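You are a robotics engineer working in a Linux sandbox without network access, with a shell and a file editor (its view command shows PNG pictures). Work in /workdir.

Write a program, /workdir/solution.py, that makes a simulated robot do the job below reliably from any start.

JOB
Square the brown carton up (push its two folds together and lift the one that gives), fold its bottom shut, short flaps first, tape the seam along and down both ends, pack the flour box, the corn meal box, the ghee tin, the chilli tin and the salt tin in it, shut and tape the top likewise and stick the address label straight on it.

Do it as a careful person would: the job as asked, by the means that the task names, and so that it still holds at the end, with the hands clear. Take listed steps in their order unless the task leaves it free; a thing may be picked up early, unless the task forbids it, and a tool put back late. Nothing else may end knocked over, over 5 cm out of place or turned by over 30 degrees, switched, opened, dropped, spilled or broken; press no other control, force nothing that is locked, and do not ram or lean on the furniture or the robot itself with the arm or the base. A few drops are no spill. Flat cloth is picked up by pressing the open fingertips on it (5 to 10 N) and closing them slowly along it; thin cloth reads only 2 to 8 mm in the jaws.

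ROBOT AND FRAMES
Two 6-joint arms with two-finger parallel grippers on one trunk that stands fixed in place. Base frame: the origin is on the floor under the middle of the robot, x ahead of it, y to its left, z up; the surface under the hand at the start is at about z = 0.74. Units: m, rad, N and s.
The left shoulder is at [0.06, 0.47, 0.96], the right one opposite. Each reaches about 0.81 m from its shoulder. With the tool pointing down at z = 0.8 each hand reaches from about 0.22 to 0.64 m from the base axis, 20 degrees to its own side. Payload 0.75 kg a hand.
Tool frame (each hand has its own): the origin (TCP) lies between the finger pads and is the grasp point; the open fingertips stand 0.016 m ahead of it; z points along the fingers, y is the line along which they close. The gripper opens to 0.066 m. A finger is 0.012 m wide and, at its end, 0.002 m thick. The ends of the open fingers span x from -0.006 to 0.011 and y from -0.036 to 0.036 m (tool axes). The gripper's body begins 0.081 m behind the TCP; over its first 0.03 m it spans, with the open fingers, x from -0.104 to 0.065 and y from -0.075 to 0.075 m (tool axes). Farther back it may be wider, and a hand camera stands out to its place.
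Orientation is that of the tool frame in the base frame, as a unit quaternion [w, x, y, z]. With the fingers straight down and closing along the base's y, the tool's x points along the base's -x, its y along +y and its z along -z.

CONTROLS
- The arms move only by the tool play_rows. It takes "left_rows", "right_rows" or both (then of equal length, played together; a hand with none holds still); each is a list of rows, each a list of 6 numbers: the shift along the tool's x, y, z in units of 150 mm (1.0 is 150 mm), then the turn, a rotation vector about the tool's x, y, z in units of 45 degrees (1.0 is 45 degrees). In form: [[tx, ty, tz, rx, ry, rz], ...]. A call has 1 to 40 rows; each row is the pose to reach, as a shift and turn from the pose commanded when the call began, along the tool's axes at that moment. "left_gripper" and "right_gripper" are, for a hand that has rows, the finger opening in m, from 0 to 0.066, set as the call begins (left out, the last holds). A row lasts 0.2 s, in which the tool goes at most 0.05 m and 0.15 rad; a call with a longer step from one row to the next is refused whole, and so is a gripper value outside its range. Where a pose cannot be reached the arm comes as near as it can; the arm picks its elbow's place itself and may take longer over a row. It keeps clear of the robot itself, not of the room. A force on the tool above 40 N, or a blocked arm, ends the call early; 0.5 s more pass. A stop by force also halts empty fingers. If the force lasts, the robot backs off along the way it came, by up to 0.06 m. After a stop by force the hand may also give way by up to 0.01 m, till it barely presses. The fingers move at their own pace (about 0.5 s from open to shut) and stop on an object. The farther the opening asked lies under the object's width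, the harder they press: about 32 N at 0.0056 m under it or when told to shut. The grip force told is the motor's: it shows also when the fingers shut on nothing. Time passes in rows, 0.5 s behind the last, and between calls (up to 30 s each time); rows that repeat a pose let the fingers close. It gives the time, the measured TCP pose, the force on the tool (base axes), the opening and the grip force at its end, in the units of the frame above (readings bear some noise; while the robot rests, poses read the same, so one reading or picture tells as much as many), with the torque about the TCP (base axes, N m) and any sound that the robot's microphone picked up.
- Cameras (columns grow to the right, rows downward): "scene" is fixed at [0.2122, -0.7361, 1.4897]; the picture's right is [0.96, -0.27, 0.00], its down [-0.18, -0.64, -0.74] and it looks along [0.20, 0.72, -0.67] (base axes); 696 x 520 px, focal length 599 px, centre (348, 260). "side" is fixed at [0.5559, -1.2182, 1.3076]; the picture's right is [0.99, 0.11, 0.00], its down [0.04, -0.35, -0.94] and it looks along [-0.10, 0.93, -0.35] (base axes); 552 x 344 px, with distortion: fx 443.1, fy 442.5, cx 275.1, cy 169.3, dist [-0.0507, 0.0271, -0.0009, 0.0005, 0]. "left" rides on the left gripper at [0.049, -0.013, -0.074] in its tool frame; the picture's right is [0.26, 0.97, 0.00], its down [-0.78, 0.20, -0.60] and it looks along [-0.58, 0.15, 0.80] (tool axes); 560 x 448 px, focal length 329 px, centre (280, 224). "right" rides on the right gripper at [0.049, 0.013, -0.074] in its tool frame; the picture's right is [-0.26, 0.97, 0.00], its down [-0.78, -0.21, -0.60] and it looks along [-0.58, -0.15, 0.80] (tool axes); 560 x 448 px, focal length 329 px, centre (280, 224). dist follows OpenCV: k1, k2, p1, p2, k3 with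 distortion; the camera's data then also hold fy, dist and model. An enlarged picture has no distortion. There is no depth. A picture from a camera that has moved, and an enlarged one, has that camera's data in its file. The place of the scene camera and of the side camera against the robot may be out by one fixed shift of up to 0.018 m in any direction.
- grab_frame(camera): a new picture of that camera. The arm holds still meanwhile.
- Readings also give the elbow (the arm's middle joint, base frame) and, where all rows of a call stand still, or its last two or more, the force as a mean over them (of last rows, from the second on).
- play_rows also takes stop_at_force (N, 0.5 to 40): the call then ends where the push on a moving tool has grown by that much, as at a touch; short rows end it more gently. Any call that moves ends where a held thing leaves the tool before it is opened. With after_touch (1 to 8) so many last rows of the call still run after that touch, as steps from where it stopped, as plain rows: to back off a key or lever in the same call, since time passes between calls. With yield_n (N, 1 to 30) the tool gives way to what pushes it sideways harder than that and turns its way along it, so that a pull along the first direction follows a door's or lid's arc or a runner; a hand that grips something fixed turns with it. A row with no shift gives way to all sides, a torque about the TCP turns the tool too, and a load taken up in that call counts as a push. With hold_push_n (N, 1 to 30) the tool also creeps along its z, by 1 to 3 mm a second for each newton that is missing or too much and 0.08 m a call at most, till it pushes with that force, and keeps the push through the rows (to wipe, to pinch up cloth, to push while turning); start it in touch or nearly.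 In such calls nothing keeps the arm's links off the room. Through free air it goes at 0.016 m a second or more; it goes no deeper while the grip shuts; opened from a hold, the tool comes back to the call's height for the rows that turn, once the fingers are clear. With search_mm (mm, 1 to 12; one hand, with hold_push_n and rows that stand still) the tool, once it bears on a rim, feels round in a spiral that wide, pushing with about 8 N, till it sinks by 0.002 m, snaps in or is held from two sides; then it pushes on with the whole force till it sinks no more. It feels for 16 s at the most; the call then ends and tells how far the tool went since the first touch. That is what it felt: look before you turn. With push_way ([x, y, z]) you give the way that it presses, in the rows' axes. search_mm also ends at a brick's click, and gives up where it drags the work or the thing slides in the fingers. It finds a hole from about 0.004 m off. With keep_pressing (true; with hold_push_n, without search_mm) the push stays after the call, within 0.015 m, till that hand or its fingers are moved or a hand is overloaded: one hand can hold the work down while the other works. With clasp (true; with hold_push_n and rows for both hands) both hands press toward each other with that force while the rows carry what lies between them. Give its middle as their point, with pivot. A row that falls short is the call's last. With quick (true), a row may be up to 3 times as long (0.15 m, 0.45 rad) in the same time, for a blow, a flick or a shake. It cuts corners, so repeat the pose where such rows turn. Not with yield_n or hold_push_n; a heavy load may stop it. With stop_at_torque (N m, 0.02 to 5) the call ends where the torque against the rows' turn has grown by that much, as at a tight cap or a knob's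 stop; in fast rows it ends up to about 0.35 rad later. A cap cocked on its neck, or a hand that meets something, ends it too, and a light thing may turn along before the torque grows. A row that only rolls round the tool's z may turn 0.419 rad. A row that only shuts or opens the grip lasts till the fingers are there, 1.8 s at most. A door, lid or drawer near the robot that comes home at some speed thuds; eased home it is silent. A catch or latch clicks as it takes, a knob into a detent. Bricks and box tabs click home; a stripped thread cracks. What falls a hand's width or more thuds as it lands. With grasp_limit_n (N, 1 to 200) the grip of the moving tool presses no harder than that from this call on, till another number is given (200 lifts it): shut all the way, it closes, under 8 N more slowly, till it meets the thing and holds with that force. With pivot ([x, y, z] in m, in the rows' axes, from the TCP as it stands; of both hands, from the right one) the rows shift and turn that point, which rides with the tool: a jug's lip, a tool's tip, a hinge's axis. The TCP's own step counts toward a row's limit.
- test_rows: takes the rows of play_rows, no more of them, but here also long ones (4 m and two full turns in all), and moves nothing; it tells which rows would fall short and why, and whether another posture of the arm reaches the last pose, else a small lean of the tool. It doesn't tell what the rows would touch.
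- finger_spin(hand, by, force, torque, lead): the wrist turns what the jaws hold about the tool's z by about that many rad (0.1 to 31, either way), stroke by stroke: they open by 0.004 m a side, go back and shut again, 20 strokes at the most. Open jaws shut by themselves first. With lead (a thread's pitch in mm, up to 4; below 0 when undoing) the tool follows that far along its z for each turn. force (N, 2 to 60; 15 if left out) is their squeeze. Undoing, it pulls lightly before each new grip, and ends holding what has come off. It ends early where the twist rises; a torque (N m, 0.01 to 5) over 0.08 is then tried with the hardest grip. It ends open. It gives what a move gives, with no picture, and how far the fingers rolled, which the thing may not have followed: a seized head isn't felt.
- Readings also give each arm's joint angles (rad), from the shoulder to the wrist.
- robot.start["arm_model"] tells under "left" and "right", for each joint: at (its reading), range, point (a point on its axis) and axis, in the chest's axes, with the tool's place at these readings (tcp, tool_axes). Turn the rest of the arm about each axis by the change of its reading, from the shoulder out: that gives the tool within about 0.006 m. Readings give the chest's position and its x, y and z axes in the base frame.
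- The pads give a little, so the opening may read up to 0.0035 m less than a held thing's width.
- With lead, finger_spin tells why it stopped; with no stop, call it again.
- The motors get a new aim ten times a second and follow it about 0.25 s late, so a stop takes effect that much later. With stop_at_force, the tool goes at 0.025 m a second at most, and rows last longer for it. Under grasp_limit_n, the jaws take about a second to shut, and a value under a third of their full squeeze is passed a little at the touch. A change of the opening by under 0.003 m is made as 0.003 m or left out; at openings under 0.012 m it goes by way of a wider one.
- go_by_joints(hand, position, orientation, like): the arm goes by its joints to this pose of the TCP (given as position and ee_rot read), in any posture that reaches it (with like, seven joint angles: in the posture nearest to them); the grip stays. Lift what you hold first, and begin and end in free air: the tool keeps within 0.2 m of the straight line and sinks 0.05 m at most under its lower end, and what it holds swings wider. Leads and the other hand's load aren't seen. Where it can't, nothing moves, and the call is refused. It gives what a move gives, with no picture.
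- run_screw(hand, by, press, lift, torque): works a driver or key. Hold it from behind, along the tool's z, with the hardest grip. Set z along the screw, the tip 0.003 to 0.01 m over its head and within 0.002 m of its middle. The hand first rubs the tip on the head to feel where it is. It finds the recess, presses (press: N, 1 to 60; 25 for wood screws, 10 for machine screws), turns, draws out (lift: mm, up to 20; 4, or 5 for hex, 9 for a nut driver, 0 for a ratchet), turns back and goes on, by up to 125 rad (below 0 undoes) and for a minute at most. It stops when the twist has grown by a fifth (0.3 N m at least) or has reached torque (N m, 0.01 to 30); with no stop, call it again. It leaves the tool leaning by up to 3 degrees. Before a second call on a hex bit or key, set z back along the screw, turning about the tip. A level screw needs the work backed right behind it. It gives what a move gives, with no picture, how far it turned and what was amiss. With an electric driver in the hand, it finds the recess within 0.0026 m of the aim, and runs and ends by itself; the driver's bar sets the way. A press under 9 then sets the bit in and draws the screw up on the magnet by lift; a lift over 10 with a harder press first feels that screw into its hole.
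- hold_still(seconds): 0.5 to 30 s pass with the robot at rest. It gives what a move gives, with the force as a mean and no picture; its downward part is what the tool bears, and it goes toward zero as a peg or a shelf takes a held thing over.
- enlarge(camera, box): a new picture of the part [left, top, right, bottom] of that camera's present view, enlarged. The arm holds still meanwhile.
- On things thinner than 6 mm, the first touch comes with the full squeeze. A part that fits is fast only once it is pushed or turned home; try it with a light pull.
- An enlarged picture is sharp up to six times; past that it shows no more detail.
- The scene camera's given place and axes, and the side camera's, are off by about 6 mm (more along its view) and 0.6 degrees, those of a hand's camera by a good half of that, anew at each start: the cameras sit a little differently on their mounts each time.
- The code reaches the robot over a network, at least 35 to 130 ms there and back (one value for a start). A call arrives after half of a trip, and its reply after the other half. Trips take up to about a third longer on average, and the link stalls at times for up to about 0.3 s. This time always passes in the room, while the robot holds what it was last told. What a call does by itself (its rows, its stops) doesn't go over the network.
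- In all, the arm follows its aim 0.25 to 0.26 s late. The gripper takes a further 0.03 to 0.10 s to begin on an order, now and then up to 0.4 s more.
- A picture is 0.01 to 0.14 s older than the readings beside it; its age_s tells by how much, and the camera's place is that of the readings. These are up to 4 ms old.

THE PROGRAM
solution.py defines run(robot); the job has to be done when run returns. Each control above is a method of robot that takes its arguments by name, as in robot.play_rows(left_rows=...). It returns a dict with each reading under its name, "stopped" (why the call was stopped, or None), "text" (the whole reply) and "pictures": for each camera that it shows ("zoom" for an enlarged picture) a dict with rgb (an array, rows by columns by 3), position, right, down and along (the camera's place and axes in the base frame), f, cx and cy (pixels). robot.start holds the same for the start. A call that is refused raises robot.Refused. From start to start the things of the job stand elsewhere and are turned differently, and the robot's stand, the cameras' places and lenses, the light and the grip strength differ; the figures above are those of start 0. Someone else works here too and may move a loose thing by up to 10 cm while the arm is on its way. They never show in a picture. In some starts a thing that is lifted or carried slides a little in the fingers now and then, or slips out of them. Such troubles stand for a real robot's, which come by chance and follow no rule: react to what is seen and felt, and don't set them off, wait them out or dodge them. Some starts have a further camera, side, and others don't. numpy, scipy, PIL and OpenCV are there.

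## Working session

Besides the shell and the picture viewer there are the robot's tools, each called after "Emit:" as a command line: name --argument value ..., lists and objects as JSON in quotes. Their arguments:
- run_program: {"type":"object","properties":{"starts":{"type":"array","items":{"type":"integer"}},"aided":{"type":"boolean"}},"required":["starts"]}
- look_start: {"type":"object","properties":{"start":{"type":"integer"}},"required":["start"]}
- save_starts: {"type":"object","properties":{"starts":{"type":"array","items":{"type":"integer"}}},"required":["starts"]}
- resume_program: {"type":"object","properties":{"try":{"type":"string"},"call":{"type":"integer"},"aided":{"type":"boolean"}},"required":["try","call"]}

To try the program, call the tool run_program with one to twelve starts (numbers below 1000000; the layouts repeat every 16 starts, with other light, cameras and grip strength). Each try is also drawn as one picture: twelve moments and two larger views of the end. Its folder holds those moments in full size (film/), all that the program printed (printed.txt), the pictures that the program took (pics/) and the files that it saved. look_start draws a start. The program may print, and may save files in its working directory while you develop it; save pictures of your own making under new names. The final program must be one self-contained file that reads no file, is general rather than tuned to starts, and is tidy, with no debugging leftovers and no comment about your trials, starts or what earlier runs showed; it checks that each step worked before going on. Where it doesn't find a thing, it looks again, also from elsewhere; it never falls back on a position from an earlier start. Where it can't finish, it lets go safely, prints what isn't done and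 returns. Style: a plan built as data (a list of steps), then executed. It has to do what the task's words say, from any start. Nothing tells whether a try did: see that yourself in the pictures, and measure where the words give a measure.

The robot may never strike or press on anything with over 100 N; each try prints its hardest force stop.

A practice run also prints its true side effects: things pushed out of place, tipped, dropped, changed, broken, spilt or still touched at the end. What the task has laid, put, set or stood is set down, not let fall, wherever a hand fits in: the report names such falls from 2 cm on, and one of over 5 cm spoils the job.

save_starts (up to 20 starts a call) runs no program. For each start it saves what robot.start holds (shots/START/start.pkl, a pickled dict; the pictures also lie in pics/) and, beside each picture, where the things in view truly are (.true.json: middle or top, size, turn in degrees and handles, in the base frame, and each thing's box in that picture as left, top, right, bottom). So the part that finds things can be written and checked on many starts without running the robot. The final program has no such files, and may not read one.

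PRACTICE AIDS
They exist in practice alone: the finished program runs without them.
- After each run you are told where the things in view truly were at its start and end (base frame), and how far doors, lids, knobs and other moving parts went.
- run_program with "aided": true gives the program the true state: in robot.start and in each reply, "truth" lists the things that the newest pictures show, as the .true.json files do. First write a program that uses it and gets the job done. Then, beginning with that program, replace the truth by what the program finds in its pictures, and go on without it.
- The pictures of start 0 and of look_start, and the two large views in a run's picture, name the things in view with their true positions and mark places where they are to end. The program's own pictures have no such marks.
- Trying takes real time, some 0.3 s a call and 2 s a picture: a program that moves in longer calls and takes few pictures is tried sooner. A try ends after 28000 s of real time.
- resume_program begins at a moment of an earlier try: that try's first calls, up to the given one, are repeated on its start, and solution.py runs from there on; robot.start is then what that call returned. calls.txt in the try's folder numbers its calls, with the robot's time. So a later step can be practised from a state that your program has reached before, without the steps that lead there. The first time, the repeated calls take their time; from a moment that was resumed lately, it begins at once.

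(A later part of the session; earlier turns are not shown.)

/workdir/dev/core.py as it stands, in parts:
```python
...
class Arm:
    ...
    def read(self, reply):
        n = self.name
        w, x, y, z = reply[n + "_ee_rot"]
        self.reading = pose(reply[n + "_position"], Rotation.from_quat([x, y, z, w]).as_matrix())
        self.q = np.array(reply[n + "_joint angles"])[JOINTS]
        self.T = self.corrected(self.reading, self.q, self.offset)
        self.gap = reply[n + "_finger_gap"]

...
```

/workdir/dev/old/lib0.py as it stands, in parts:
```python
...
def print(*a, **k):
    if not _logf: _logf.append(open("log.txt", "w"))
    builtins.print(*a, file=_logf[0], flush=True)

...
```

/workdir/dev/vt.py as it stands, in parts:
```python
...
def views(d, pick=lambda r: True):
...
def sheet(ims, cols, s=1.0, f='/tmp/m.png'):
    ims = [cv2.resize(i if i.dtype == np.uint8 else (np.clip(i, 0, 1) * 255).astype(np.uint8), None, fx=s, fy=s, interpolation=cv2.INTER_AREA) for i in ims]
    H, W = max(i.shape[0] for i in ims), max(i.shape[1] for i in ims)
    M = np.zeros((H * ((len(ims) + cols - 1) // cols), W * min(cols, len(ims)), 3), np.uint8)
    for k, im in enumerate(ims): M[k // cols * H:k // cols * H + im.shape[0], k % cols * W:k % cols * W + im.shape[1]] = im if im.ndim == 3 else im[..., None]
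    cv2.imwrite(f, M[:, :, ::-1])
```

```bash
cd /workdir/dev; cat j1.py dbg.py x/lib.py b vt.py
```

```text
# ---------------------------------------------------------------- room to work

BOX_DISCS = [(x, 0, 0.036, 0.042) for x in (-0.027, 0, 0.027)]
DISCS = {
    "flour box": BOX_DISCS, "corn meal box": BOX_DISCS,
    "ghee tin": [(0, 0, 0.027, 0.042)], "chilli tin": [(0, 0, 0.023, 0.036)], "salt tin": [(0, 0, 0.023, 0.036)],
    "tape gun": [(0.035, 0.009, 0.056, 0.058), (0.1, -0.03, 0.025, 0.058), (0.14, -0.05, 0.018, 0.058)]
    + [(x, -0.017, 0.015, 0.046) for x in np.arange(-0.145, -0.02, 0.02)],
    "label": [(0.026, 0, 0.08, 0.078), (-0.03, 0, 0.048, 0.078)],
}
HAND_AT_GUN = np.array([[x, 0.04, 0] for x in (-0.06, -0.08, -0.1)])
FINGERS = np.array([[x, s * y, z] for s in (-1, 1) for x, y, z in ((0, 0.036, TIP), (0.011, 0.038, 0), (-0.011, 0.038, 0),
                                                                   (0.018, 0.044, -0.025), (-0.018, 0.044, -0.025), (0, 0.055, -0.05))])


def discs(job, names):
    """These things as upright discs: x, y, radius and top."""
    return np.array([[*at(job.spots[name], [x, y, 0])[:2], r, TABLE + top] for name in names for x, y, r, top in DISCS[name]] + [[9, 9, 0, 0]])


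def clearance(points, obstacles):
    beside = np.linalg.norm(points[..., None, :2] - obstacles[:, :2], axis=-1) - obstacles[:, 2]
    return np.maximum(beside, points[..., None, 2] - obstacles[:, 3]).min((-1, -2))


def rim_points(long, wide, z=0.0):
    """Points round a rectangle."""
    ts = np.linspace(-0.5, 0.5, 9)
    return np.array([[long * a, wide * b, z] for t in ts for s in (-0.5, 0.5) for a, b in ((t, s), (s, t))])


def hand_points(poses):
    return np.concatenate([at(T, np.vstack([FINGERS, HAND[2:]])) for T in poses])


Work = collections.namedtuple("Work", "left right outline support uses_gun", defaults=[False])


def margins(job, work, frames):
    """By how much, at each of these frames, the work stays in reach, on the table and clear of gun, label and robot."""
    frames = np.array(frames)
    world = lambda p: np.einsum("nij,pj->npi", frames[:, :3, :3], np.array(p)) + frames[:, None, :3, 3]
    outline = world(work.outline)
    points = np.concatenate([outline, world(hand_points(work.left + work.right))], 1)
    reach = [REACH - np.linalg.norm(world([at(T, [0, 0, -0.2]) for T in poses]) - arm.shoulder, axis=2).max(1)
             for arm, poses in zip(job.arms, (work.left, work.right)) if poses]
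    if work.uses_gun:
        reach.append(clearance(outline, np.array([[*p[:2], 0.018, 9] for p in at(job.spots["tape gun"], HAND_AT_GUN)])))
    return np.array(reach + [frames[:, 0, 3] - job.near - work.support, job.far + 0.01 - outline[..., 0].max(1),
                             np.maximum(points[..., 0] - PLATFORM, points[..., 2] - 0.84).min(1) - 0.005,
                             clearance(points, discs(job, ("tape gun", "label"))) - 0.008])


def suits(job, work, F):
    return margins(job, work, [F]).min() > 0


def site(job, work, yaws, liked):
    """The frame that leaves the work the widest margin and, of those with enough, lies nearest to the one liked."""
    frames = [level([x, y, TABLE], rad(a)) for x in np.arange(job.near + work.support - 0.02, job.far - 0.1, 0.01)
              for y in np.arange(-0.08, 0.22, 0.01) for a in yaws]
    least = np.concatenate([margins(job, work, frames[i:i + 200]).min(0) for i in range(0, len(frames), 200)])
    far = [np.linalg.norm(F[:2, 3] - liked[:2, 3]) + 0.15 * abs(wrap(yaw_of(F) - yaw_of(liked))) for F in frames]
    best = frames[np.argmax(np.minimum(least, 0.012) - 0.05 * np.array(far))]
    log("   site", mm(best[:2, 3]), round(deg(yaw_of(best))), mm(margins(job, work, [best])[:, 0]))  #D
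    return best


# ---------------------------------------------------------------- the goods

def facing(job, name, lean):
    """The frame of one of the goods, turned as far as it looks the same, that leaves the hand most room."""
    F, L = job.spots[name], job.L
    home = math.atan2(*(L.shoulder - F[:3, 3])[1::-1])
    turns = np.radians(range(-90, 91, 15)) if "tin" in name else wrap(yaw_of(F) - home + np.array([0, math.pi]))
    others = discs(job, [other for other in job.spots if other != name])
    if job.upright:
        others = np.vstack([others, [[*p[:2], 0.01, TABLE + 0.15] for p in at(job.box, rim_points(0.33, 0.27))]])

    def merit(turn):
        T = level(F[:3, 3], home + turn) @ grip_of(name, lean)
        return min(clearance(hand_points([T]), others), REACH - L.span(T), 0.015) - 0.005 * abs(turn)

    return level(F[:3, 3], home + max(turns, key=merit))


def within_reach(job, T):
    """T, leant by up to 8 degrees about the fingertips if that brings the wrist within reach."""
    out = np.cross(UP, T[:3, 3] - job.L.shoulder)
    for lean in (0, 3, 6, 8):
        leant = swung(T, at(T, [0, 0, TIP]), out, -rad(lean))
        if job.L.span(leant) < REACH - 0.005:
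            break
    return leant


def above(arm, T, height):
    """T raised by height, and drawn in toward the shoulder as far as the arm needs."""
    return arm.drawn_in(shifted(T, height * UP), REACH)


def draw_near(job, name):
    """Slide a thing that is out of the grip's reach toward the shoulder, with the shut fingers on its top."""
    L, F = job.L, job.spots[name]
    out = unit((F[:3, 3] - L.shoulder) * [1, 1, 0])
    T = tip(F[:3, 3] + THINGS[name].size[2] * UP, axes(slant(38, out), x=-out))
    way = np.linalg.norm((F[:3, 3] - L.shoulder)[:2]) - 0.56
    job.ready(L, [shifted(T, 0.08 * UP - 0.06 * out), T, shifted(T, -way * out)])
    job.move({L: shifted(T, 0.02 * UP)}, grips={L: 0})
    job.settle(L)
    job.move({L: T}, pushes={L: -5 * UP}, step=0.008)
    job.move({L: shifted(T, -way * out)}, pushes={L: -5 * UP - 3 * out}, step=0.01)
    job.move({L: shifted(L.aim, 0.08 * UP)}, grips={L: 0.066})
    job.spots[name] = shifted(F, -way * out)


def pick(job, name, lean):
    """Take one of the goods in the left hand. Returns its frame as it was taken and the tool's pose in that, or None."""
    L, H = job.L, grip_of(name, lean)
    seek(job, name)
    F = facing(job, name, lean)
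    if L.span(within_reach(job, F @ H)) > REACH + 0.004:
        return draw_near(job, name)
    T = within_reach(job, F @ H)
    job.ready(L, [above(L, T, 0.15), T])
    job.move({L: above(L, T, 0.05)}, grips={L: 0.066})
    F = track(name, job.view(L), F)
    if F is None:
        job.move({L: above(L, T, 0.15)})
        return None
    job.spots[name], T = F, within_reach(job, F @ H)
    job.settle(L)
    job.move({L: [above(L, T, 0.035), T]}, step=0.012)
    brief("at " + name, "L", False)  #D
    if abs(L.lag[2]) < 0.008:
        job.move({}, grips={L: 0}, rest=5, grasp_limit_n=15)
        brief("shut", "L", False)  #D
        if holds(job, name):
            return F, shifted(inv(F) @ T, -(L.lag @ F[:3, :3]) * [1, 0, 1])
    job.move({}, grips={L: 0.066}, rest=2)
    job.move({L: above(L, T, 0.15)})
    return None


def holds(job, name):
    return abs(job.L.gap - THINGS[name].size[1] + 0.001) < 0.005


def set_down(job, name, goal, H, height):
    """Lower what the left hand holds at H from this height to the frame goal(), and let go there. Returns whether it could."""
    L = job.L
    for _ in range(3):
        for _ in range(2):
            G = goal()
            T, rise = within_reach(job, G @ H), TABLE + height - G[2, 3]
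            job.ready(L, [above(L, T, rise), T])
            if not holds(job, name):
                return False
        job.settle(L)
        job.move({L: shifted(T, 0.006 * UP)}, step=0.012)
        job.move({L: T}, pushes={L: -2.5 * UP}, step=0.008, rest=1)
        brief("down " + name, "L")  #D
        if not holds(job, name):
            return False
        if L.tips[2] < at(T, [0, 0, TIP])[2] + 0.02:
            L.hold(None)
            job.move({L: L.T}, grips={L: min(L.gap + 0.01, 0.066)}, rest=2)
            job.move({L: above(L, T, 0.05)}, step=0.015)
            job.move({L: above(L, T, max(rise, 0.12))})
            job.spots[name] = G
            return True
        job.move({L: above(L, T, rise)}, step=0.02)
    return False


def transfer(job, name, goal, lean, height):
    """Bring one of the goods to the frame goal(its present frame), over everything up to this height."""
    L = job.L
    for _ in range(6):
        F, H = pick(job, name, lean) or (None, None)
        if F is None:
            continue
        L.hold(1.2)
        job.move({L: above(L, F @ H, 0.03)}, step=0.012)
        if holds(job, name):
            job.move({L: above(L, F @ H, height)}, step=0.02)
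        if holds(job, name) and set_down(job, name, lambda: goal(F), H, height):
            return
        if holds(job, name):
            set_down(job, name, lambda: F, H, height)
        L.hold(None)
        job.move({L: above(L, L.aim, max(TABLE + 0.2 - L.tips[2], 0.0))}, grips={L: 0.066})
    raise Trouble(f"the {name} could not be picked up and carried")


def set_aside(job, name, taken, box):
    """Move one of the goods to the nearest spot that is clear of the points taken, of the box and of the others."""
    def goal(F):
        others = discs(job, [other for other in GOODS if other != name])
        size = THINGS[name].size[0] / 2
        spots = np.array([[x, y, TABLE] for x in np.arange(max(job.near + 0.02 + size, 0.27), 0.58, 0.01)
                          for y in np.arange(0.3, job.left - 0.02 - size, 0.01)])
        gaps = np.minimum.reduce([clearance(spots[:, None], others) - size - 0.035,
                                  np.linalg.norm(spots[:, None, :2] - taken[:, :2], axis=2).min(1) - size - 0.025,
                                  np.linalg.norm(spots[:, None, :2] - box[:, :2], axis=2).min(1) - 0.11])
        best = np.argmax(np.minimum(gaps, 0.015) - 0.03 * np.linalg.norm(spots - F[:3, 3], axis=1))
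        log("   aside", name, mm(spots[best]), mm(gaps[best]))  #D
        return level(spots[best], yaw_of(F))

    transfer(job, name, goal, 0, 0.065)

# ---------------------------------------------------------------- development aids
import sys, builtins, traceback, pickle, json, time, glob
np.set_printoptions(precision=3, suppress=True, linewidth=200)
VERBOSE = False
_logf, TRUTH, COUNT, JOB = [], {}, [0], []
def log(*a, **k):
    if not _logf: _logf.append(open("log.txt", "w"))
    builtins.print(*a, file=_logf[0], flush=True, **k)
def mm(v):
    return str(np.round(np.asarray(v) * 1000).astype(int).tolist()).replace(", ", ",")
def true(name):
    return TRUTH.get(name, (0, None))[1]
def fresh():
    return {n: t for n, (c, t) in TRUTH.items() if c == COUNT[0]}
def state(tag=""):
    out = []
    for n, t in fresh().items():
        if n == "brown carton": out.append(f"C{mm(t['centre'])} y{t['yaw']:.0f} t{t['tilt']}")
        elif "carton" in n and "now" in t:
            w = n.split()[2:]
            if w[0] in ("back", "right") and w[1] == "wall": continue
            out.append((w[0][0].upper() + ("" if w[1] == "wall" else w[1][0])) + f"={t['now']:.0f}")
    log("   ", tag, " ".join(sorted(out)))
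def brief(tag="", arms="LR", st=True):
    job = JOB[0]
    s = str(tag)
    for a in [getattr(job, c) for c in arms]:
        s += f" {a.name[0].upper()} lag={mm(a.lag)} g={a.gap*1000:.1f}"
    state(s) if st else log("   ", s)
def check_flat(job):
    c = true("brown carton")
    if c: log("   flat off by", mm(job.box[:2, 3] - (np.array(c["centre"]) + 0.075 * heading(rad(c["yaw"])))[:2]), round(deg(wrap(yaw_of(job.box) - rad(c["yaw"]))), 1))
def true_box():
    cs, ys = [], []
    for n, t in fresh().items():
        if "carton" in n and "flap" in n and abs(t["axis"][2]) < 0.3:
            p, a = np.array(t["pivot"]), unit(t["axis"]); short = "left" in n or "right" in n
            inward = np.cross(a, UP if p[2] > (0.79 if JOB[0].upright else 0.866) else -UP)
            cs.append(p + (0.105 if short else 0.075) * inward)
            if not short: ys.append(math.atan2(a[1], a[0]))
    if "brown carton" in fresh(): ys = [rad(true("brown carton")["yaw"])]
    return level([*np.mean(cs, 0)[:2], TABLE], ys[0]) if cs and ys else None
FIXED = {}
def snap(cam, p=None, r=0.2):
    robot = JOB[0].robot
    if p is None: return robot.grab_frame(camera=cam)
    if cam not in FIXED: FIXED[cam] = robot.start.get("pictures", {}).get(cam) or robot.grab_frame(camera=cam)["pictures"][cam]
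    P = FIXED[cam]; d = np.asarray(p) - P["position"]; z = d @ P["along"]
    u = P["cx"] + P["f"] * (d @ P["right"]) / z, P["cy"] + P["f"] * (d @ P["down"]) / z; k = P["f"] * r / z
    H, W = P["rgb"].shape[:2]
    robot.enlarge(camera=cam, box=[int(v) for v in (max(0, u[0] - k * W / H), max(0, u[1] - k), min(W, u[0] + k * W / H), min(H, u[1] + k))])
def both(p, r=0.2):
    snap("scene", p, r); snap("side", p, r)
class Proxy:
    def __init__(s, robot):
        s.r, s.start, s.Refused = robot, robot.start, robot.Refused; s.note(robot.start)
    def note(s, r):
        for t in r.get("truth") or []: TRUTH[t["name"]] = (COUNT[0], t)
        if r.get("heard"): log("      heard", r["heard"], r.get("clock"))
        if r.get("stopped"): log("      STOPPED", r["stopped"][:110], r.get("clock"))
        for k in r:
            if k not in ("stopped", "text", "clock", "truth", "pictures", "chest position", "chest axes", "arm_model", "heard", "taken") and not k.startswith(("left_", "right_", "stop")) and "joints allow" not in k and "times" not in k:
                log("      NOTE", k, str(r[k])[:150])
    def __getattr__(s, name):
        def call(**k):
            r = getattr(s.r, name)(**k); COUNT[0] += 1; s.note(r); return r
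        return call
def run(robot):
    first, stop = globals().get("FIRST", 0), globals().get("STOP", 99)
    proxy = Proxy(robot)
    if globals().get("RESUME"):
        f = open(glob.glob(f"/workdir/runs/{RESUME}*/states.pkl")[0], "rb"); S = []
        while True:
            try: S.append(pickle.load(f))
            except EOFError: break
        first, clock, COUNT[0], arms, d, old = min(S, key=lambda s: abs(s[1] - robot.start["clock"]))
        log("resumed at step", first, clock, robot.start["clock"])
        for n, v in old.items(): TRUTH.setdefault(n, v)
        job = Job.__new__(Job); job.sounds, job.packed, job.gun_home, job.flaps, job.has_gun = "", set(), None, None, False; job.__dict__.update(d); job.robot = proxy
        job.L, job.R = job.arms = tuple(Arm.__new__(Arm) for _ in arms)
        for a, v in zip(job.arms, arms): a.__dict__.update(v)
        job.took(robot.start)
    else:
        job = Job(proxy)
    JOB.append(job)
    if "dry_hook" in globals(): robot.bot = job; dry_hook(job); first = FIRST
    out, shots = open("states.pkl", "wb"), open("views.pkl", "wb")
    pickle.dump([a.__dict__ for a in job.arms], shots); nview = [0]
    plain = Job.view
    def view(s, arm):
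        v = plain(s, arm)
        pickle.dump(dict(n=nview[0], step=now[0], arm=arm.name, rgb=cv2.imencode(".png", v.rgb)[1].tobytes(), f=v.f, centre=v.centre, reading=v.reading, q=v.q, mount=v.mount, gap=arm.gap,
                         offset=arm.offset, lens=arm.lens, truth={n: t for n, (c, t) in TRUTH.items()}, fresh=list(fresh())), shots); shots.flush()
        v.n = nview[0]; nview[0] += 1
        return v
    Job.view = view; now = [0]
    try:
        for i, step in enumerate(PLAN + [Step("park", Job.park, lambda job: True, 1)]):
            if i < first: continue
            pickle.dump((i, job.last["clock"], COUNT[0], [a.__dict__ for a in job.arms], {k: v for k, v in job.__dict__.items() if k not in ("robot", "L", "R", "arms", "last", "views")}, TRUTH), out); out.flush()
            log(f"== {i} {step.name} (call {COUNT[0]}, {job.last['clock']:.0f} s, view {nview[0]})"); now[0] = i
            if i > stop: break
            if "views" not in job.__dict__ and job.flaps is not None: job.views = [job.view(a) for a in job.arms]
            carry_out(job, step)
        if "after" in globals(): after(job)
    except Exception:
        log(traceback.format_exc()[-900:]); builtins.print("EXC", [f.name for f in traceback.extract_tb(sys.exc_info()[2])][1:], sys.exc_info()[1])
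def check_spot(job, name):
    t = true({"tape gun": "red tape gun", "label": "address label"}.get(name, name)); F = job.spots[name]
    if t: log("   spot", name, mm(F[:2, 3]), "off", mm(F[:2, 3] - t["centre"][:2]), "" if "tin" in name else round(deg(wrap(yaw_of(F) - rad(t["yaw"]) - (name != "tape gun") * math.pi / 2, math.pi)), 1))
def check_box(job):
    B = true_box()
    if B is not None: log("   box off by", mm(job.box[:2, 3] - B[:2, 3]), round(deg(wrap(yaw_of(job.box) - yaw_of(B), math.pi)), 1))
    state()
def true_gun(G):
    t = fresh().get("red tape gun")
    if not t: return None
    c, h = np.array(t["centre"]), np.array(t["handles"][0]); d = unit(c - h); found = []
    for a in np.arange(-20, 20, 0.25):
        z = rotm(d, rad(a)) @ unit(G[:3, 2] - d * (d @ G[:3, 2])); x = rotm(z, -math.atan2(0.0167, 0.0937)) @ d
        cost = ((deg(math.acos(z[2])) - t["tilt"]) / 0.8) ** 2 + (deg(wrap(math.atan2(x[1], x[0]) - rad(t["yaw"]))) / (0.5 + 0.7 / max(math.hypot(*x[:2]), 0.01))) ** 2 + (a / 3) ** 2
        found.append((cost, a, z, x))
    _, _, z, x = min(found, key=lambda f: f[:2])
    return pose(c, axes(z, x=x))
def check_gun(job, H):
    if globals().get("GUNVIEWS"): job.view(job.R)
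    G = job.R.T @ inv(H); T = true_gun(G)
    if T is not None: D = inv(G) @ T; log("   gun in hand: handle off", mm(at(D, [-0.04, -0.0167, 0]) - [-0.04, -0.0167, 0]), "roller off", mm(at(D, ROLLER) - ROLLER), "turn", np.degrees(rotvec(D[:3, :3])).round(1), "gap", mm(job.R.gap))
def check_roller(job, top, place):
    if globals().get("GUNVIEWS"): job.view(job.R)
    G = job.R.T @ inv(job.grip); T = true_gun(G); B = true_box(); x = ""
    if T is not None and B is not None:
        B = level(B[:3, 3], yaw_of(job.box) + wrap(yaw_of(B) - yaw_of(job.box), math.pi)); T = inv(B) @ T
        x = f"true {mm(at(T, ROLLER) - top * UP)} axis {np.round(T[:3, 2], 2)} phi {deg(math.atan2(-T[0, 0], -T[2, 0])):.0f} box {mm(at(inv(job.box), B[:3, 3])[:2])} {deg(yaw_of(inv(job.box) @ B)):.1f}"
    log("     ", place[:3], mm(at(inv(job.box) @ G, ROLLER) - top * UP), mm(job.R.gap), x)
def check_label(job, tag):
    t = fresh().get("address label"); B = true_box()
    if t: log("   label", tag, mm(at(inv(job.box), t["centre"])), round(deg(wrap(rad(t["yaw"] + 90) - yaw_of(job.box), math.pi)), 1), "tilt", t["tilt"], t["foot_top_z"], "in hand", mm(at(inv(job.R.T), t["centre"])), "lag", mm(job.R.lag), "gap", job.R.gap)
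def prep(job, top=HIGH):
    L, R = job.L, job.R
    box = watch_box(job, job.views[0])
    take_gun(job, [job.box @ gun_at(top, *place) @ SAGGED for place in [BEFORE_THE_FAR_END] + GUN_PLACES])
    B = box()
    job.ready(L, [B @ over_seam(top, 0.1), B @ over_seam(top, 0)])
    job.move({L: B @ over_seam(top, 0.07)}, grips={L: 0.066})
    job.settle(L)
    job.move({L: B @ over_seam(top, 0.013)}, pushes={L: -8 * UP}, step=0.01)
    job.move({}, grips={L: 0.035}, pushes={L: -8 * UP}, rest=1)
    job.move({L: B @ over_seam(top, 0.004)}, pushes={L: -18 * UP}, step=0.01, rest=1)
    job.move({R: B @ gun_at(top, *BEFORE_THE_FAR_END) @ job.grip})
    check_gun(job, SAGGED)
def probe(job, tag, top=HIGH):
    G = job.R.T @ inv(job.grip); T = true_gun(G); B = true_box(); x = ""
    if T is not None and B is not None:
        B = level(B[:3, 3], yaw_of(job.box) + wrap(yaw_of(B) - yaw_of(job.box), math.pi)); T = inv(B) @ T
        x = f"true {mm(at(T, ROLLER) - top * UP)} tz {T[2, 2]:.2f} phi {deg(math.atan2(-T[0, 0], -T[2, 0])):.0f}"
    f = job.box[:3, :3].T @ np.array(job.last["right_contact_force"])
    log("  ", tag, "read", mm(at(inv(job.box) @ G, ROLLER) - top * UP), f"g{job.R.gap*1000:.1f}", x, "F", f.round(0))
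def go(job, s, z, pitch, y=0, along=0, up=0, top=HIGH, yaw=0, step=0.008, **k):
    B = job.box
    r = job.move({job.R: B @ gun_at(top, s / 1000, z / 1000, pitch, yaw, y / 1000) @ job.grip}, pushes={job.R: along * B[:3, 0] + up * UP}, step=step, **k)
    probe(job, f"[{s:.0f},{y:.0f},{z:.0f}] p{pitch} {along or ''} {up or ''}", top)
def shots(job, cams=("left", "scene", "side")):
    for c in cams:
        if c in ("left", "right"): job.view(job.L if c == "left" else job.R)
        else: snap(c, at(job.box, [0, 0, 0.2]), 0.25)
def experiment(f):
    PLAN[7:] = [Step("prep", prep, lambda job: True, 1), Step("x", f, lambda job: True, 1)]
    globals()["STOP"] = 8
#!/bin/bash
# b [extra python lines]: builds the development solution
cd /workdir/dev; printf '%s\n' "$@" > /tmp/extra.py
./mk.sh core.py vis.py j0.py j1.py poses.py $(ls j[2-9].py) plan.py dbg.py /tmp/extra.py
import pickle, glob, json, sys, time
for f in ('core', 'vis'): exec(open(f'/workdir/dev/{f}.py').read())
def use(*fs):
    for f in fs: exec(open(f'/workdir/dev/{f}.py').read(), globals())
np.set_printoptions(precision=3, suppress=True, linewidth=200)
def mm(v): return str(np.round(np.asarray(v) * 1000).astype(int).tolist()).replace(', ', ',')
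def log(*a, **k): pass
def runs(p): return sorted(glob.glob(f'/workdir/runs/{p}*'), key=lambda d: (d.split('_')[0], int(d.split('start')[1])))
def views(d, pick=lambda r: True):
    if '/' not in d: d = runs(d)[0]
    f = open(d + '/views.pkl', 'rb'); arms = {}
    for v in pickle.load(f):
        a = Arm.__new__(Arm); a.__dict__.update(v); arms[a.name] = a
    out = []
    while True:
        try: r = pickle.load(f)
        except EOFError: break
        if not pick(r): continue
        a = arms[r['arm']]; a.reading, a.q, a.offset, a.lens, a.gap = r['reading'], r['q'], r['offset'], r['lens'], r['gap']
        a.T = a.corrected(a.reading, a.q, a.offset)
        C = r['reading'] @ r['mount']
        v = View(dict(rgb=cv2.imdecode(np.frombuffer(r['rgb'], np.uint8), 1), f=r['f'], cx=r['centre'][0], cy=r['centre'][1], position=C[:3, 3], right=C[:3, 0], down=C[:3, 1], along=C[:3, 2]), a)
        v.n, v.step, v.truth, v.fresh, v.T = r['n'], r['step'], r['truth'], r['fresh'], a.T; out.append(v)
    return out
def draw(view, solids, col=(0, 255, 0), im=None, k=1):
    im = cv2.resize(view.rgb, None, fx=k, fy=k, interpolation=cv2.INTER_CUBIC) if im is None else im
    u = view.pixels(np.concatenate(solids)); i, j, t, n = view.outline(solids, None, 3)
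    for p in u[i] * (1 - t) + u[j] * t: cv2.circle(im, tuple(np.round(((p + 0.5) * k - 0.5) * 4).astype(int).tolist()), 2, col, -1, cv2.LINE_AA, 2)
    return im
def crop(view, im, p, r, size=200, k=1):
    u = (view.pixels(np.asarray(p)) + 0.5) * k - 0.5; s = size / (2 * k * r * view.f / np.linalg.norm(p - view.camera[:3, 3]))
    return cv2.warpAffine(im, np.array([[s, 0, size / 2 - s * u[0]], [0, s, size / 2 - s * u[1]]]), (size, size), flags=cv2.INTER_CUBIC)
def sheet(ims, cols, s=1.0, f='/tmp/m.png'):
    ims = [cv2.resize(i if i.dtype == np.uint8 else (np.clip(i, 0, 1) * 255).astype(np.uint8), None, fx=s, fy=s, interpolation=cv2.INTER_AREA) for i in ims]
    H, W = max(i.shape[0] for i in ims), max(i.shape[1] for i in ims)
    M = np.zeros((H * ((len(ims) + cols - 1) // cols), W * min(cols, len(ims)), 3), np.uint8)
    for k, im in enumerate(ims): M[k // cols * H:k // cols * H + im.shape[0], k % cols * W:k % cols * W + im.shape[1]] = im if im.ndim == 3 else im[..., None]
    cv2.imwrite(f, M[:, :, ::-1])
```

```bash
cd /workdir/dev; ls ../runs | tail -30; ls x; cat > /tmp/a.py <<'E'
exec(open('/workdir/dev/vt.py').read())
for r in ('102_start2','103','104'):
    try:
        V = views(r, lambda r: r['step']>=8)
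        print(r, [(v.n, v.arm.name, v.step) for v in V])
    except Exception as e: print(r, e)
V = views('102_start2', lambda r: r['step']>=8 and r['arm']=='left')
sheet([v.rgb for v in V[:6]], 3, 0.9)
E
python3 /tmp/a.py
```

```text
088_start12
088_start14
088_start15
089_start8
090_start8
091_start8
092_start8
093_start8
094_start8
095_start8
096_start8
097_start8
098_start8
099_start3
099_start8
100_start0
100_start13
100_start3
100_start8
101_start0
101_start11
101_start12
101_start13
101_start14
101_start2
101_start6
101_start7
102_start2
103_start2
104_start2
1.py
2.py
3.py
lib.py
102_start2 [(5, 'left', 8), (6, 'left', 8), (7, 'left', 8), (8, 'left', 8), (9, 'left', 8), (10, 'left', 8)]
103 [(0, 'left', 8), (1, 'right', 8), (2, 'left', 8)]
104 [(0, 'left', 8), (1, 'right', 8), (2, 'left', 8), (3, 'left', 8)]
```

View /tmp/m.png

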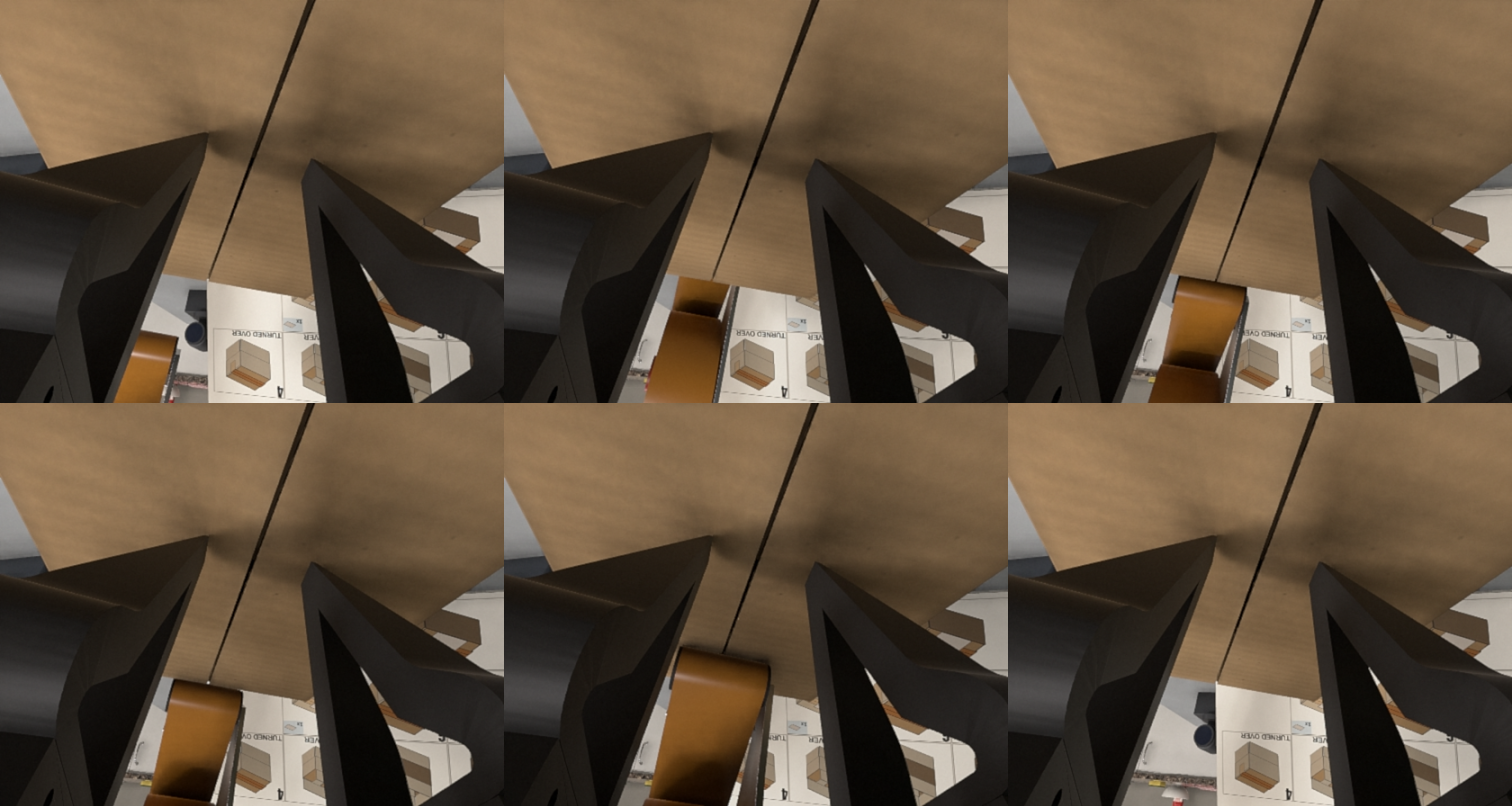

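```bash
cd /workdir/dev; for d in ../runs/101_start*; do echo $d; grep -A14 "== 7" $d/log.txt | grep -c . >/dev/null; grep -E "true \[" $d/log.txt | head -8 | cut -c1-120 | sed -n '1p;4p;7p;8p'; done; cat x/3.py; ./lg 104 150 | tail -60
```

```text
../runs/101_start0
      (-0.1216, -0.055, -4) [-126,2,-52] 22 true [-124,-17,-48] axis [ 0.05  1.   -0.05] phi -3 box [5,0] 0.2
      (-0.1216, -0.01, -4) [-99,-9,5] 24 true [-119,-22,4] axis [-0.04  1.   -0.05] phi 1 box [5,0] 0.2
      (-0.095, 0.016, 16) [-83,0,11] 22 true [-76,-10,12] axis [-0.02  1.   -0.02] phi 14 box [5,0] 0.2
      (-0.045, 0.016, 12) [-48,7,12] 22 true [-39,-7,12] axis [ 0.01  1.   -0.02] phi 11 box [5,0] 0.2
../runs/101_start11
../runs/101_start12
      (-0.1216, -0.055, -4) [-122,-2,-54] 22 true [-123,-31,-56] axis [ 0.03  0.99 -0.1 ] phi -3 box [6,4] 0.7
      (-0.1216, -0.01, -4) [-105,-7,-2] 23 true [-123,-36,-8] axis [-0.01  0.99 -0.12] phi 1 box [6,4] 0.7
      (-0.095, 0.016, 16) [-89,0,16] 22 true [-92,-31,14] axis [-0.01  0.99 -0.11] phi 17 box [6,4] 0.7
      (-0.045, 0.016, 12) [-54,5,17] 22 true [-58,-26,14] axis [ 0.01  0.99 -0.1 ] phi 15 box [6,4] 0.7
../runs/101_start13
      (-0.1216, -0.055, -4) [-119,1,-53] 22 true [-124,-7,-59] axis [ 0.09  1.   -0.  ] phi -3 box [1,5] -0.3
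      (-0.1216, -0.01, -4) [-94,-6,4] 24 true [-124,15,-6] axis [-0.22  0.97  0.09] phi 2 box [1,5] -0.3
      (-0.095, 0.016, 16) [-89,2,13] 22 true [-108,21,11] axis [-0.08  0.99  0.14] phi 20 box [1,5] -0.3
      (-0.045, 0.016, 12) [-52,7,16] 22 true [-73,23,14] axis [-0.11  0.98  0.14] phi 19 box [1,5] -0.3
../runs/101_start14
      (-0.1216, -0.055, -4) [-120,-9,-41] 22 true [-122,-14,-46] axis [ 0.01  1.   -0.03] phi -3 box [0,-7] -0.2
      (-0.1216, -0.01, -4) [-83,-17,18] 23 true [-115,-10,8] axis [ 0.03  1.   -0.03] phi -4 box [27,-6] 3.8
      (-0.095, 0.016, 16) [-86,-5,19] 22 true [-143,1,13] axis [ 0.03  1.   -0.  ] phi 16 box [54,-5] 2.8
      (-0.045, 0.016, 12) [-57,6,12] 22 true [-114,13,6] axis [0.01 1.   0.03] phi 14 box [54,-5] 2.8
../runs/101_start2
      (-0.1216, -0.055, -4) [-120,-4,-53] 22 true [-123,-14,-48] axis [-0.03  1.   -0.05] phi -4 box [-4,1] 0.8
      (-0.1216, -0.01, -4) [-88,-10,10] 24 true [-113,-20,8] axis [-0.03  1.   -0.07] phi 0 box [-4,2] 0.8
      (-0.095, 0.016, 16) [-82,-1,12] 22 true [-81,-12,14] axis [ 0.01  1.   -0.03] phi 14 box [-4,2] 0.8
      (-0.045, 0.016, 12) [-50,5,10] 22 true [-48,-7,12] axis [ 0.02  1.   -0.02] phi 12 box [-4,2] 0.8
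../runs/101_start6
      (-0.1216, -0.055, -4) [-121,-2,-53] 22 true [-122,-13,-50] axis [ 0.03  1.   -0.05] phi -4 box [6,6] 1.2
      (-0.1216, -0.01, -4) [-99,-8,2] 23 true [-122,-16,-1] axis [-0.06  1.   -0.07] phi 1 box [6,6] 1.2
      (-0.095, 0.016, 16) [-84,-1,12] 22 true [-83,-10,13] axis [-0.01  1.   -0.04] phi 15 box [6,6] 1.2
      (-0.045, 0.016, 12) [-49,5,12] 22 true [-47,-7,13] axis [ 0.04  1.   -0.03] phi 13 box [6,6] 1.2
../runs/101_start7
      (-0.1216, -0.055, -4) [-119,-2,-52] 22 true [-122,-25,-45] axis [ 0.1   0.99 -0.09] phi -5 box [1,4] 1.0
      (-0.1216, -0.01, -4) [-95,-11,5] 23 true [-117,-25,6] axis [-0.03  0.99 -0.1 ] phi -1 box [1,4] 1.0
      (-0.095, 0.016, 16) [-84,-1,12] 22 true [-89,-18,15] axis [ 0.01  1.   -0.07] phi 15 box [1,4] 1.0
      (-0.045, 0.016, 12) [-47,6,8] 22 true [-50,-13,13] axis [ 0.03  1.   -0.05] phi 12 box [1,4] 1.0
def x1(job):
    R = job.R
    go(job, -150, -20, -4, 8, step=0.02); go(job, -140, -85, -4, 8, step=0.02); go(job, -125, -80, -4, 8)
    go(job, -122, -80, -4, 8, 3); go(job, -122, -80, -4, 8, 6)
    for z in range(-76, -7, 4): go(job, -122, z, -4, 8, 6)
    go(job, -124, -8, -4, 8); go(job, -124, 20, 4, 8); go(job, -100, 25, 11, 8)
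    go(job, -100, 13, 11, 8, 0, -6, step=0.004)
    for s in range(-90, -59, 10): go(job, s, 13, 11, 8, 0, -6)
    log("back up one")
    go(job, -75, 30, 11, 8); go(job, -85, 25, 11, 8); go(job, -85, 13, 11, 8, 0, -6, step=0.004)
    for s in range(-75, -44, 10): go(job, s, 13, 11, 8, 0, -6)
    L, B = job.L, job.box
    job.move({L: B @ over_seam(HIGH, 0.01)}, rest=1)
    job.move({L: [B @ over_seam(HIGH, 0.03, 0.06), B @ over_seam(HIGH, 0.07, 0.12), B @ shifted(over_seam(HIGH, 0.08, 0.12), -0.16 * Y)]})
    job.ready(L, [B @ shifted(beside_seam(HIGH, 0.06), -0.04 * Y), B @ beside_seam(HIGH, 0)])
    job.move({L: B @ beside_seam(HIGH, 0.03)}, grips={L: 0.05})
    job.move({L: B @ beside_seam(HIGH, 0.004)}, pushes={L: -14 * UP}, step=0.01)
    shots(job, ["left"])
    log("skip one")
    go(job, -55, 30, 11, 8); go(job, -35, 25, 11, 8); go(job, -35, 13, 11, 8, 0, -6, step=0.004); go(job, -20, 13, 11, 8, 0, -6); go(job, -10, 13, 11, 8, 0, -6)
    log("lateral")
    go(job, -20, 30, 11, 8); go(job, -5, 25, 11, 34); go(job, -5, 13, 11, 34, 0, -6, step=0.004)
    for y in range(30, 8, -4): go(job, -5, 22, 11, y); go(job, -5, 13, 11, y, 0, -6, step=0.004)
    go(job, 0, 30, 11, 8); go(job, 12, 25, 11, -18)
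    for y in range(-18, 5, 4): go(job, 12, 22, 11, y); go(job, 12, 13, 11, y, 0, -6, step=0.004)
    shots(job, ["left"])
    go(job, 12, 40, 11, 8); go(job, -45, 70, 11, 8);  go(job, -100, 90, 11, 8)
    shots(job, ["scene"])
experiment(x1)
   [-80,8,13] p11  -6 read [-87,10,12] g21.9 true [-89,4,12] tz -0.02 phi 12 F [ -3. -17.   9.]
      heard rip 442.2
   [-70,8,13] p11  -6 read [-76,9,13] g21.9 true [-79,4,12] tz -0.02 phi 12 F [ -2. -11.   4.]
      heard rip 443.2
   [-60,8,13] p11  -6 read [-69,10,13] g21.9 true [-70,4,12] tz -0.02 phi 12 F [ -3. -18.   9.]
back up one
   [-75,8,30] p11   read [-76,10,33] g21.9 true [-78,5,33] tz -0.02 phi 12 F [  2.  18. -13.]
   [-85,8,25] p11   read [-87,8,25] g21.9 true [-89,3,25] tz -0.02 phi 12 F [ 0.  3. -2.]
      heard rip 446.8
   [-85,8,13] p11  -6 read [-86,6,12] g21.9 true [-89,5,12] tz 0.00 phi 12 F [ -2. -13.  13.]
   [-75,8,13] p11  -6 read [-82,7,12] g21.9 true [-82,7,12] tz 0.02 phi 12 F [ -3. -12.   4.]
      heard rip 448.7
   [-65,8,13] p11  -6 read [-69,9,12] g21.9 true [-70,8,12] tz 0.02 phi 12 F [ -2. -18.   7.]
   [-55,8,13] p11  -6 read [-61,10,12] g21.9 true [-62,9,12] tz 0.02 phi 12 F [ -4. -19.   8.]
      heard rip 450.6
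   [-45,8,13] p11  -6 read [-52,10,12] g21.9 true [-53,9,12] tz 0.02 phi 12 F [ -2. -18.   8.]
skip one
   [-55,8,30] p11   read [-55,9,42] g21.9 true [-58,6,42] tz -0.02 phi 12 F [  1.  18. -14.]
   [-35,8,25] p11   read [-34,8,30] g21.9 true [-35,7,30] tz 0.00 phi 11 F [ -1. -12.   3.]
      heard rip 464.0
   [-35,8,13] p11  -6 read [-33,9,12] g21.9 true [-33,9,12] tz 0.02 phi 11 F [  0. -13.  10.]
   [-20,8,13] p11  -6 read [-28,9,12] g21.9 true [-29,9,12] tz 0.02 phi 12 F [ -2. -12.   8.]
   [-10,8,13] p11  -6 read [-19,11,12] g21.9 true [-18,11,12] tz 0.02 phi 12 F [ -1. -15.  10.]
lateral
      heard rip 467.3
   [-20,8,30] p11   read [-20,8,41] g21.9 true [-22,9,40] tz -0.00 phi 11 F [  1.  18. -13.]
   [-5,34,25] p11   read [-5,34,20] g21.9 true [-6,34,20] tz 0.02 phi 12 F [  0. -23.   3.]
   [-5,34,13] p11  -6 read [-3,31,12] g21.9 true [-3,34,12] tz 0.02 phi 11 F [  0. -10.  10.]
   [-5,30,22] p11   read [-5,32,20] g21.9 true [-4,32,20] tz 0.02 phi 11 F [  0.  15. -11.]
   [-5,30,13] p11  -6 read [-3,28,12] g21.9 true [-3,30,12] tz 0.02 phi 11 F [ 1. -9. 12.]
   [-5,26,22] p11   read [-6,27,21] g21.9 true [-6,30,21] tz 0.03 phi 11 F [ -0.  17. -12.]
   [-5,26,13] p11  -6 read [-4,23,12] g21.9 true [-4,28,12] tz 0.03 phi 11 F [  0. -11.  13.]
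   [-5,22,22] p11   read [-5,23,21] g21.9 true [-6,26,21] tz 0.04 phi 11 F [ -0.  17. -10.]
   [-5,22,13] p11  -6 read [-5,21,12] g21.9 true [-5,26,12] tz 0.04 phi 11 F [-1. -6.  7.]
   [-5,18,22] p11   read [-7,21,24] g21.9 true [-7,25,24] tz 0.04 phi 11 F [ -0.  17. -12.]
   [-5,18,13] p11  -6 read [-5,16,12] g21.9 true [-5,22,13] tz 0.04 phi 11 F [  0. -11.  12.]
   [-5,14,22] p11   read [-8,14,22] g21.9 true [-8,21,22] tz 0.05 phi 11 F [ -1.  17. -12.]
   [-5,14,13] p11  -6 read [-4,11,11] g21.9 true [-5,22,13] tz 0.07 phi 11 F [  0. -12.  13.]
   [-5,10,22] p11   read [-6,10,21] g21.9 true [-6,21,23] tz 0.07 phi 11 F [ -0.  18. -12.]
   [-5,10,13] p11  -6 read [-3,9,11] g21.9 true [-3,19,13] tz 0.07 phi 11 F [ 0. -6. 10.]
   [0,8,30] p11   read [-1,10,30] g21.9 true [-1,22,32] tz 0.08 phi 11 F [ -0.  18. -12.]
   [12,-18,25] p11   read [12,-18,23] g21.9 true [10,-8,24] tz 0.07 phi 11 F [ -2.  21. -14.]
   [12,-18,22] p11   read [12,-18,19] g21.9 true [9,-5,21] tz 0.09 phi 12 F [  0. -13.   3.]
      heard rip 489.9
   [12,-18,13] p11  -6 read [14,-20,11] g21.9 true [13,-6,13] tz 0.09 phi 11 F [  1. -15.  14.]
   [12,-14,22] p11   read [11,-12,16] g21.9 true [9,2,19] tz 0.10 phi 12 F [ -0. -16.  -3.]
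   [12,-14,13] p11  -6 read [13,-13,11] g21.9 true [13,2,13] tz 0.10 phi 11 F [  1. -17.  12.]
   [12,-10,22] p11   read [12,-9,21] g21.9 true [11,6,23] tz 0.10 phi 11 F [  1.  -1. -10.]
   [12,-10,13] p11  -6 read [14,-12,10] g21.9 true [12,4,13] tz 0.10 phi 11 F [  0. -15.  12.]
   [12,-6,22] p11   read [13,-4,16] g21.9 true [13,12,19] tz 0.12 phi 11 F [-0. -8. -8.]
   [12,-6,13] p11  -6 read [14,-6,10] g21.9 true [15,12,13] tz 0.12 phi 11 F [ 0. -7.  6.]
   [12,-2,22] p11   read [13,-2,21] g21.9 true [12,16,24] tz 0.12 phi 11 F [  0.  -1. -10.]
   [12,-2,13] p11  -6 read [15,-6,10] g21.9 true [15,16,14] tz 0.13 phi 11 F [  1. -15.  11.]
   [12,2,22] p11   read [13,2,18] g21.9 true [12,22,21] tz 0.14 phi 11 F [ -0.  -6. -10.]
   [12,2,13] p11  -6 read [15,1,9] g21.9 true [14,23,14] tz 0.14 phi 11 F [-0. -0.  3.]
   [12,8,40] p11   read [14,10,37] g21.9 true [14,32,41] tz 0.15 phi 11 F [  1.  -1. -10.]
   [-45,8,70] p11   read [-46,9,69] g21.9 true [-45,30,73] tz 0.14 phi 11 F [  2.  20. -16.]
      heard snap 509.9
   [-100,8,90] p11   read [-100,13,91] g21.9 true [-99,36,96] tz 0.14 phi 11 F [  4.  19. -16.]
== 9 park (call 269, 510 s, view 4)
```

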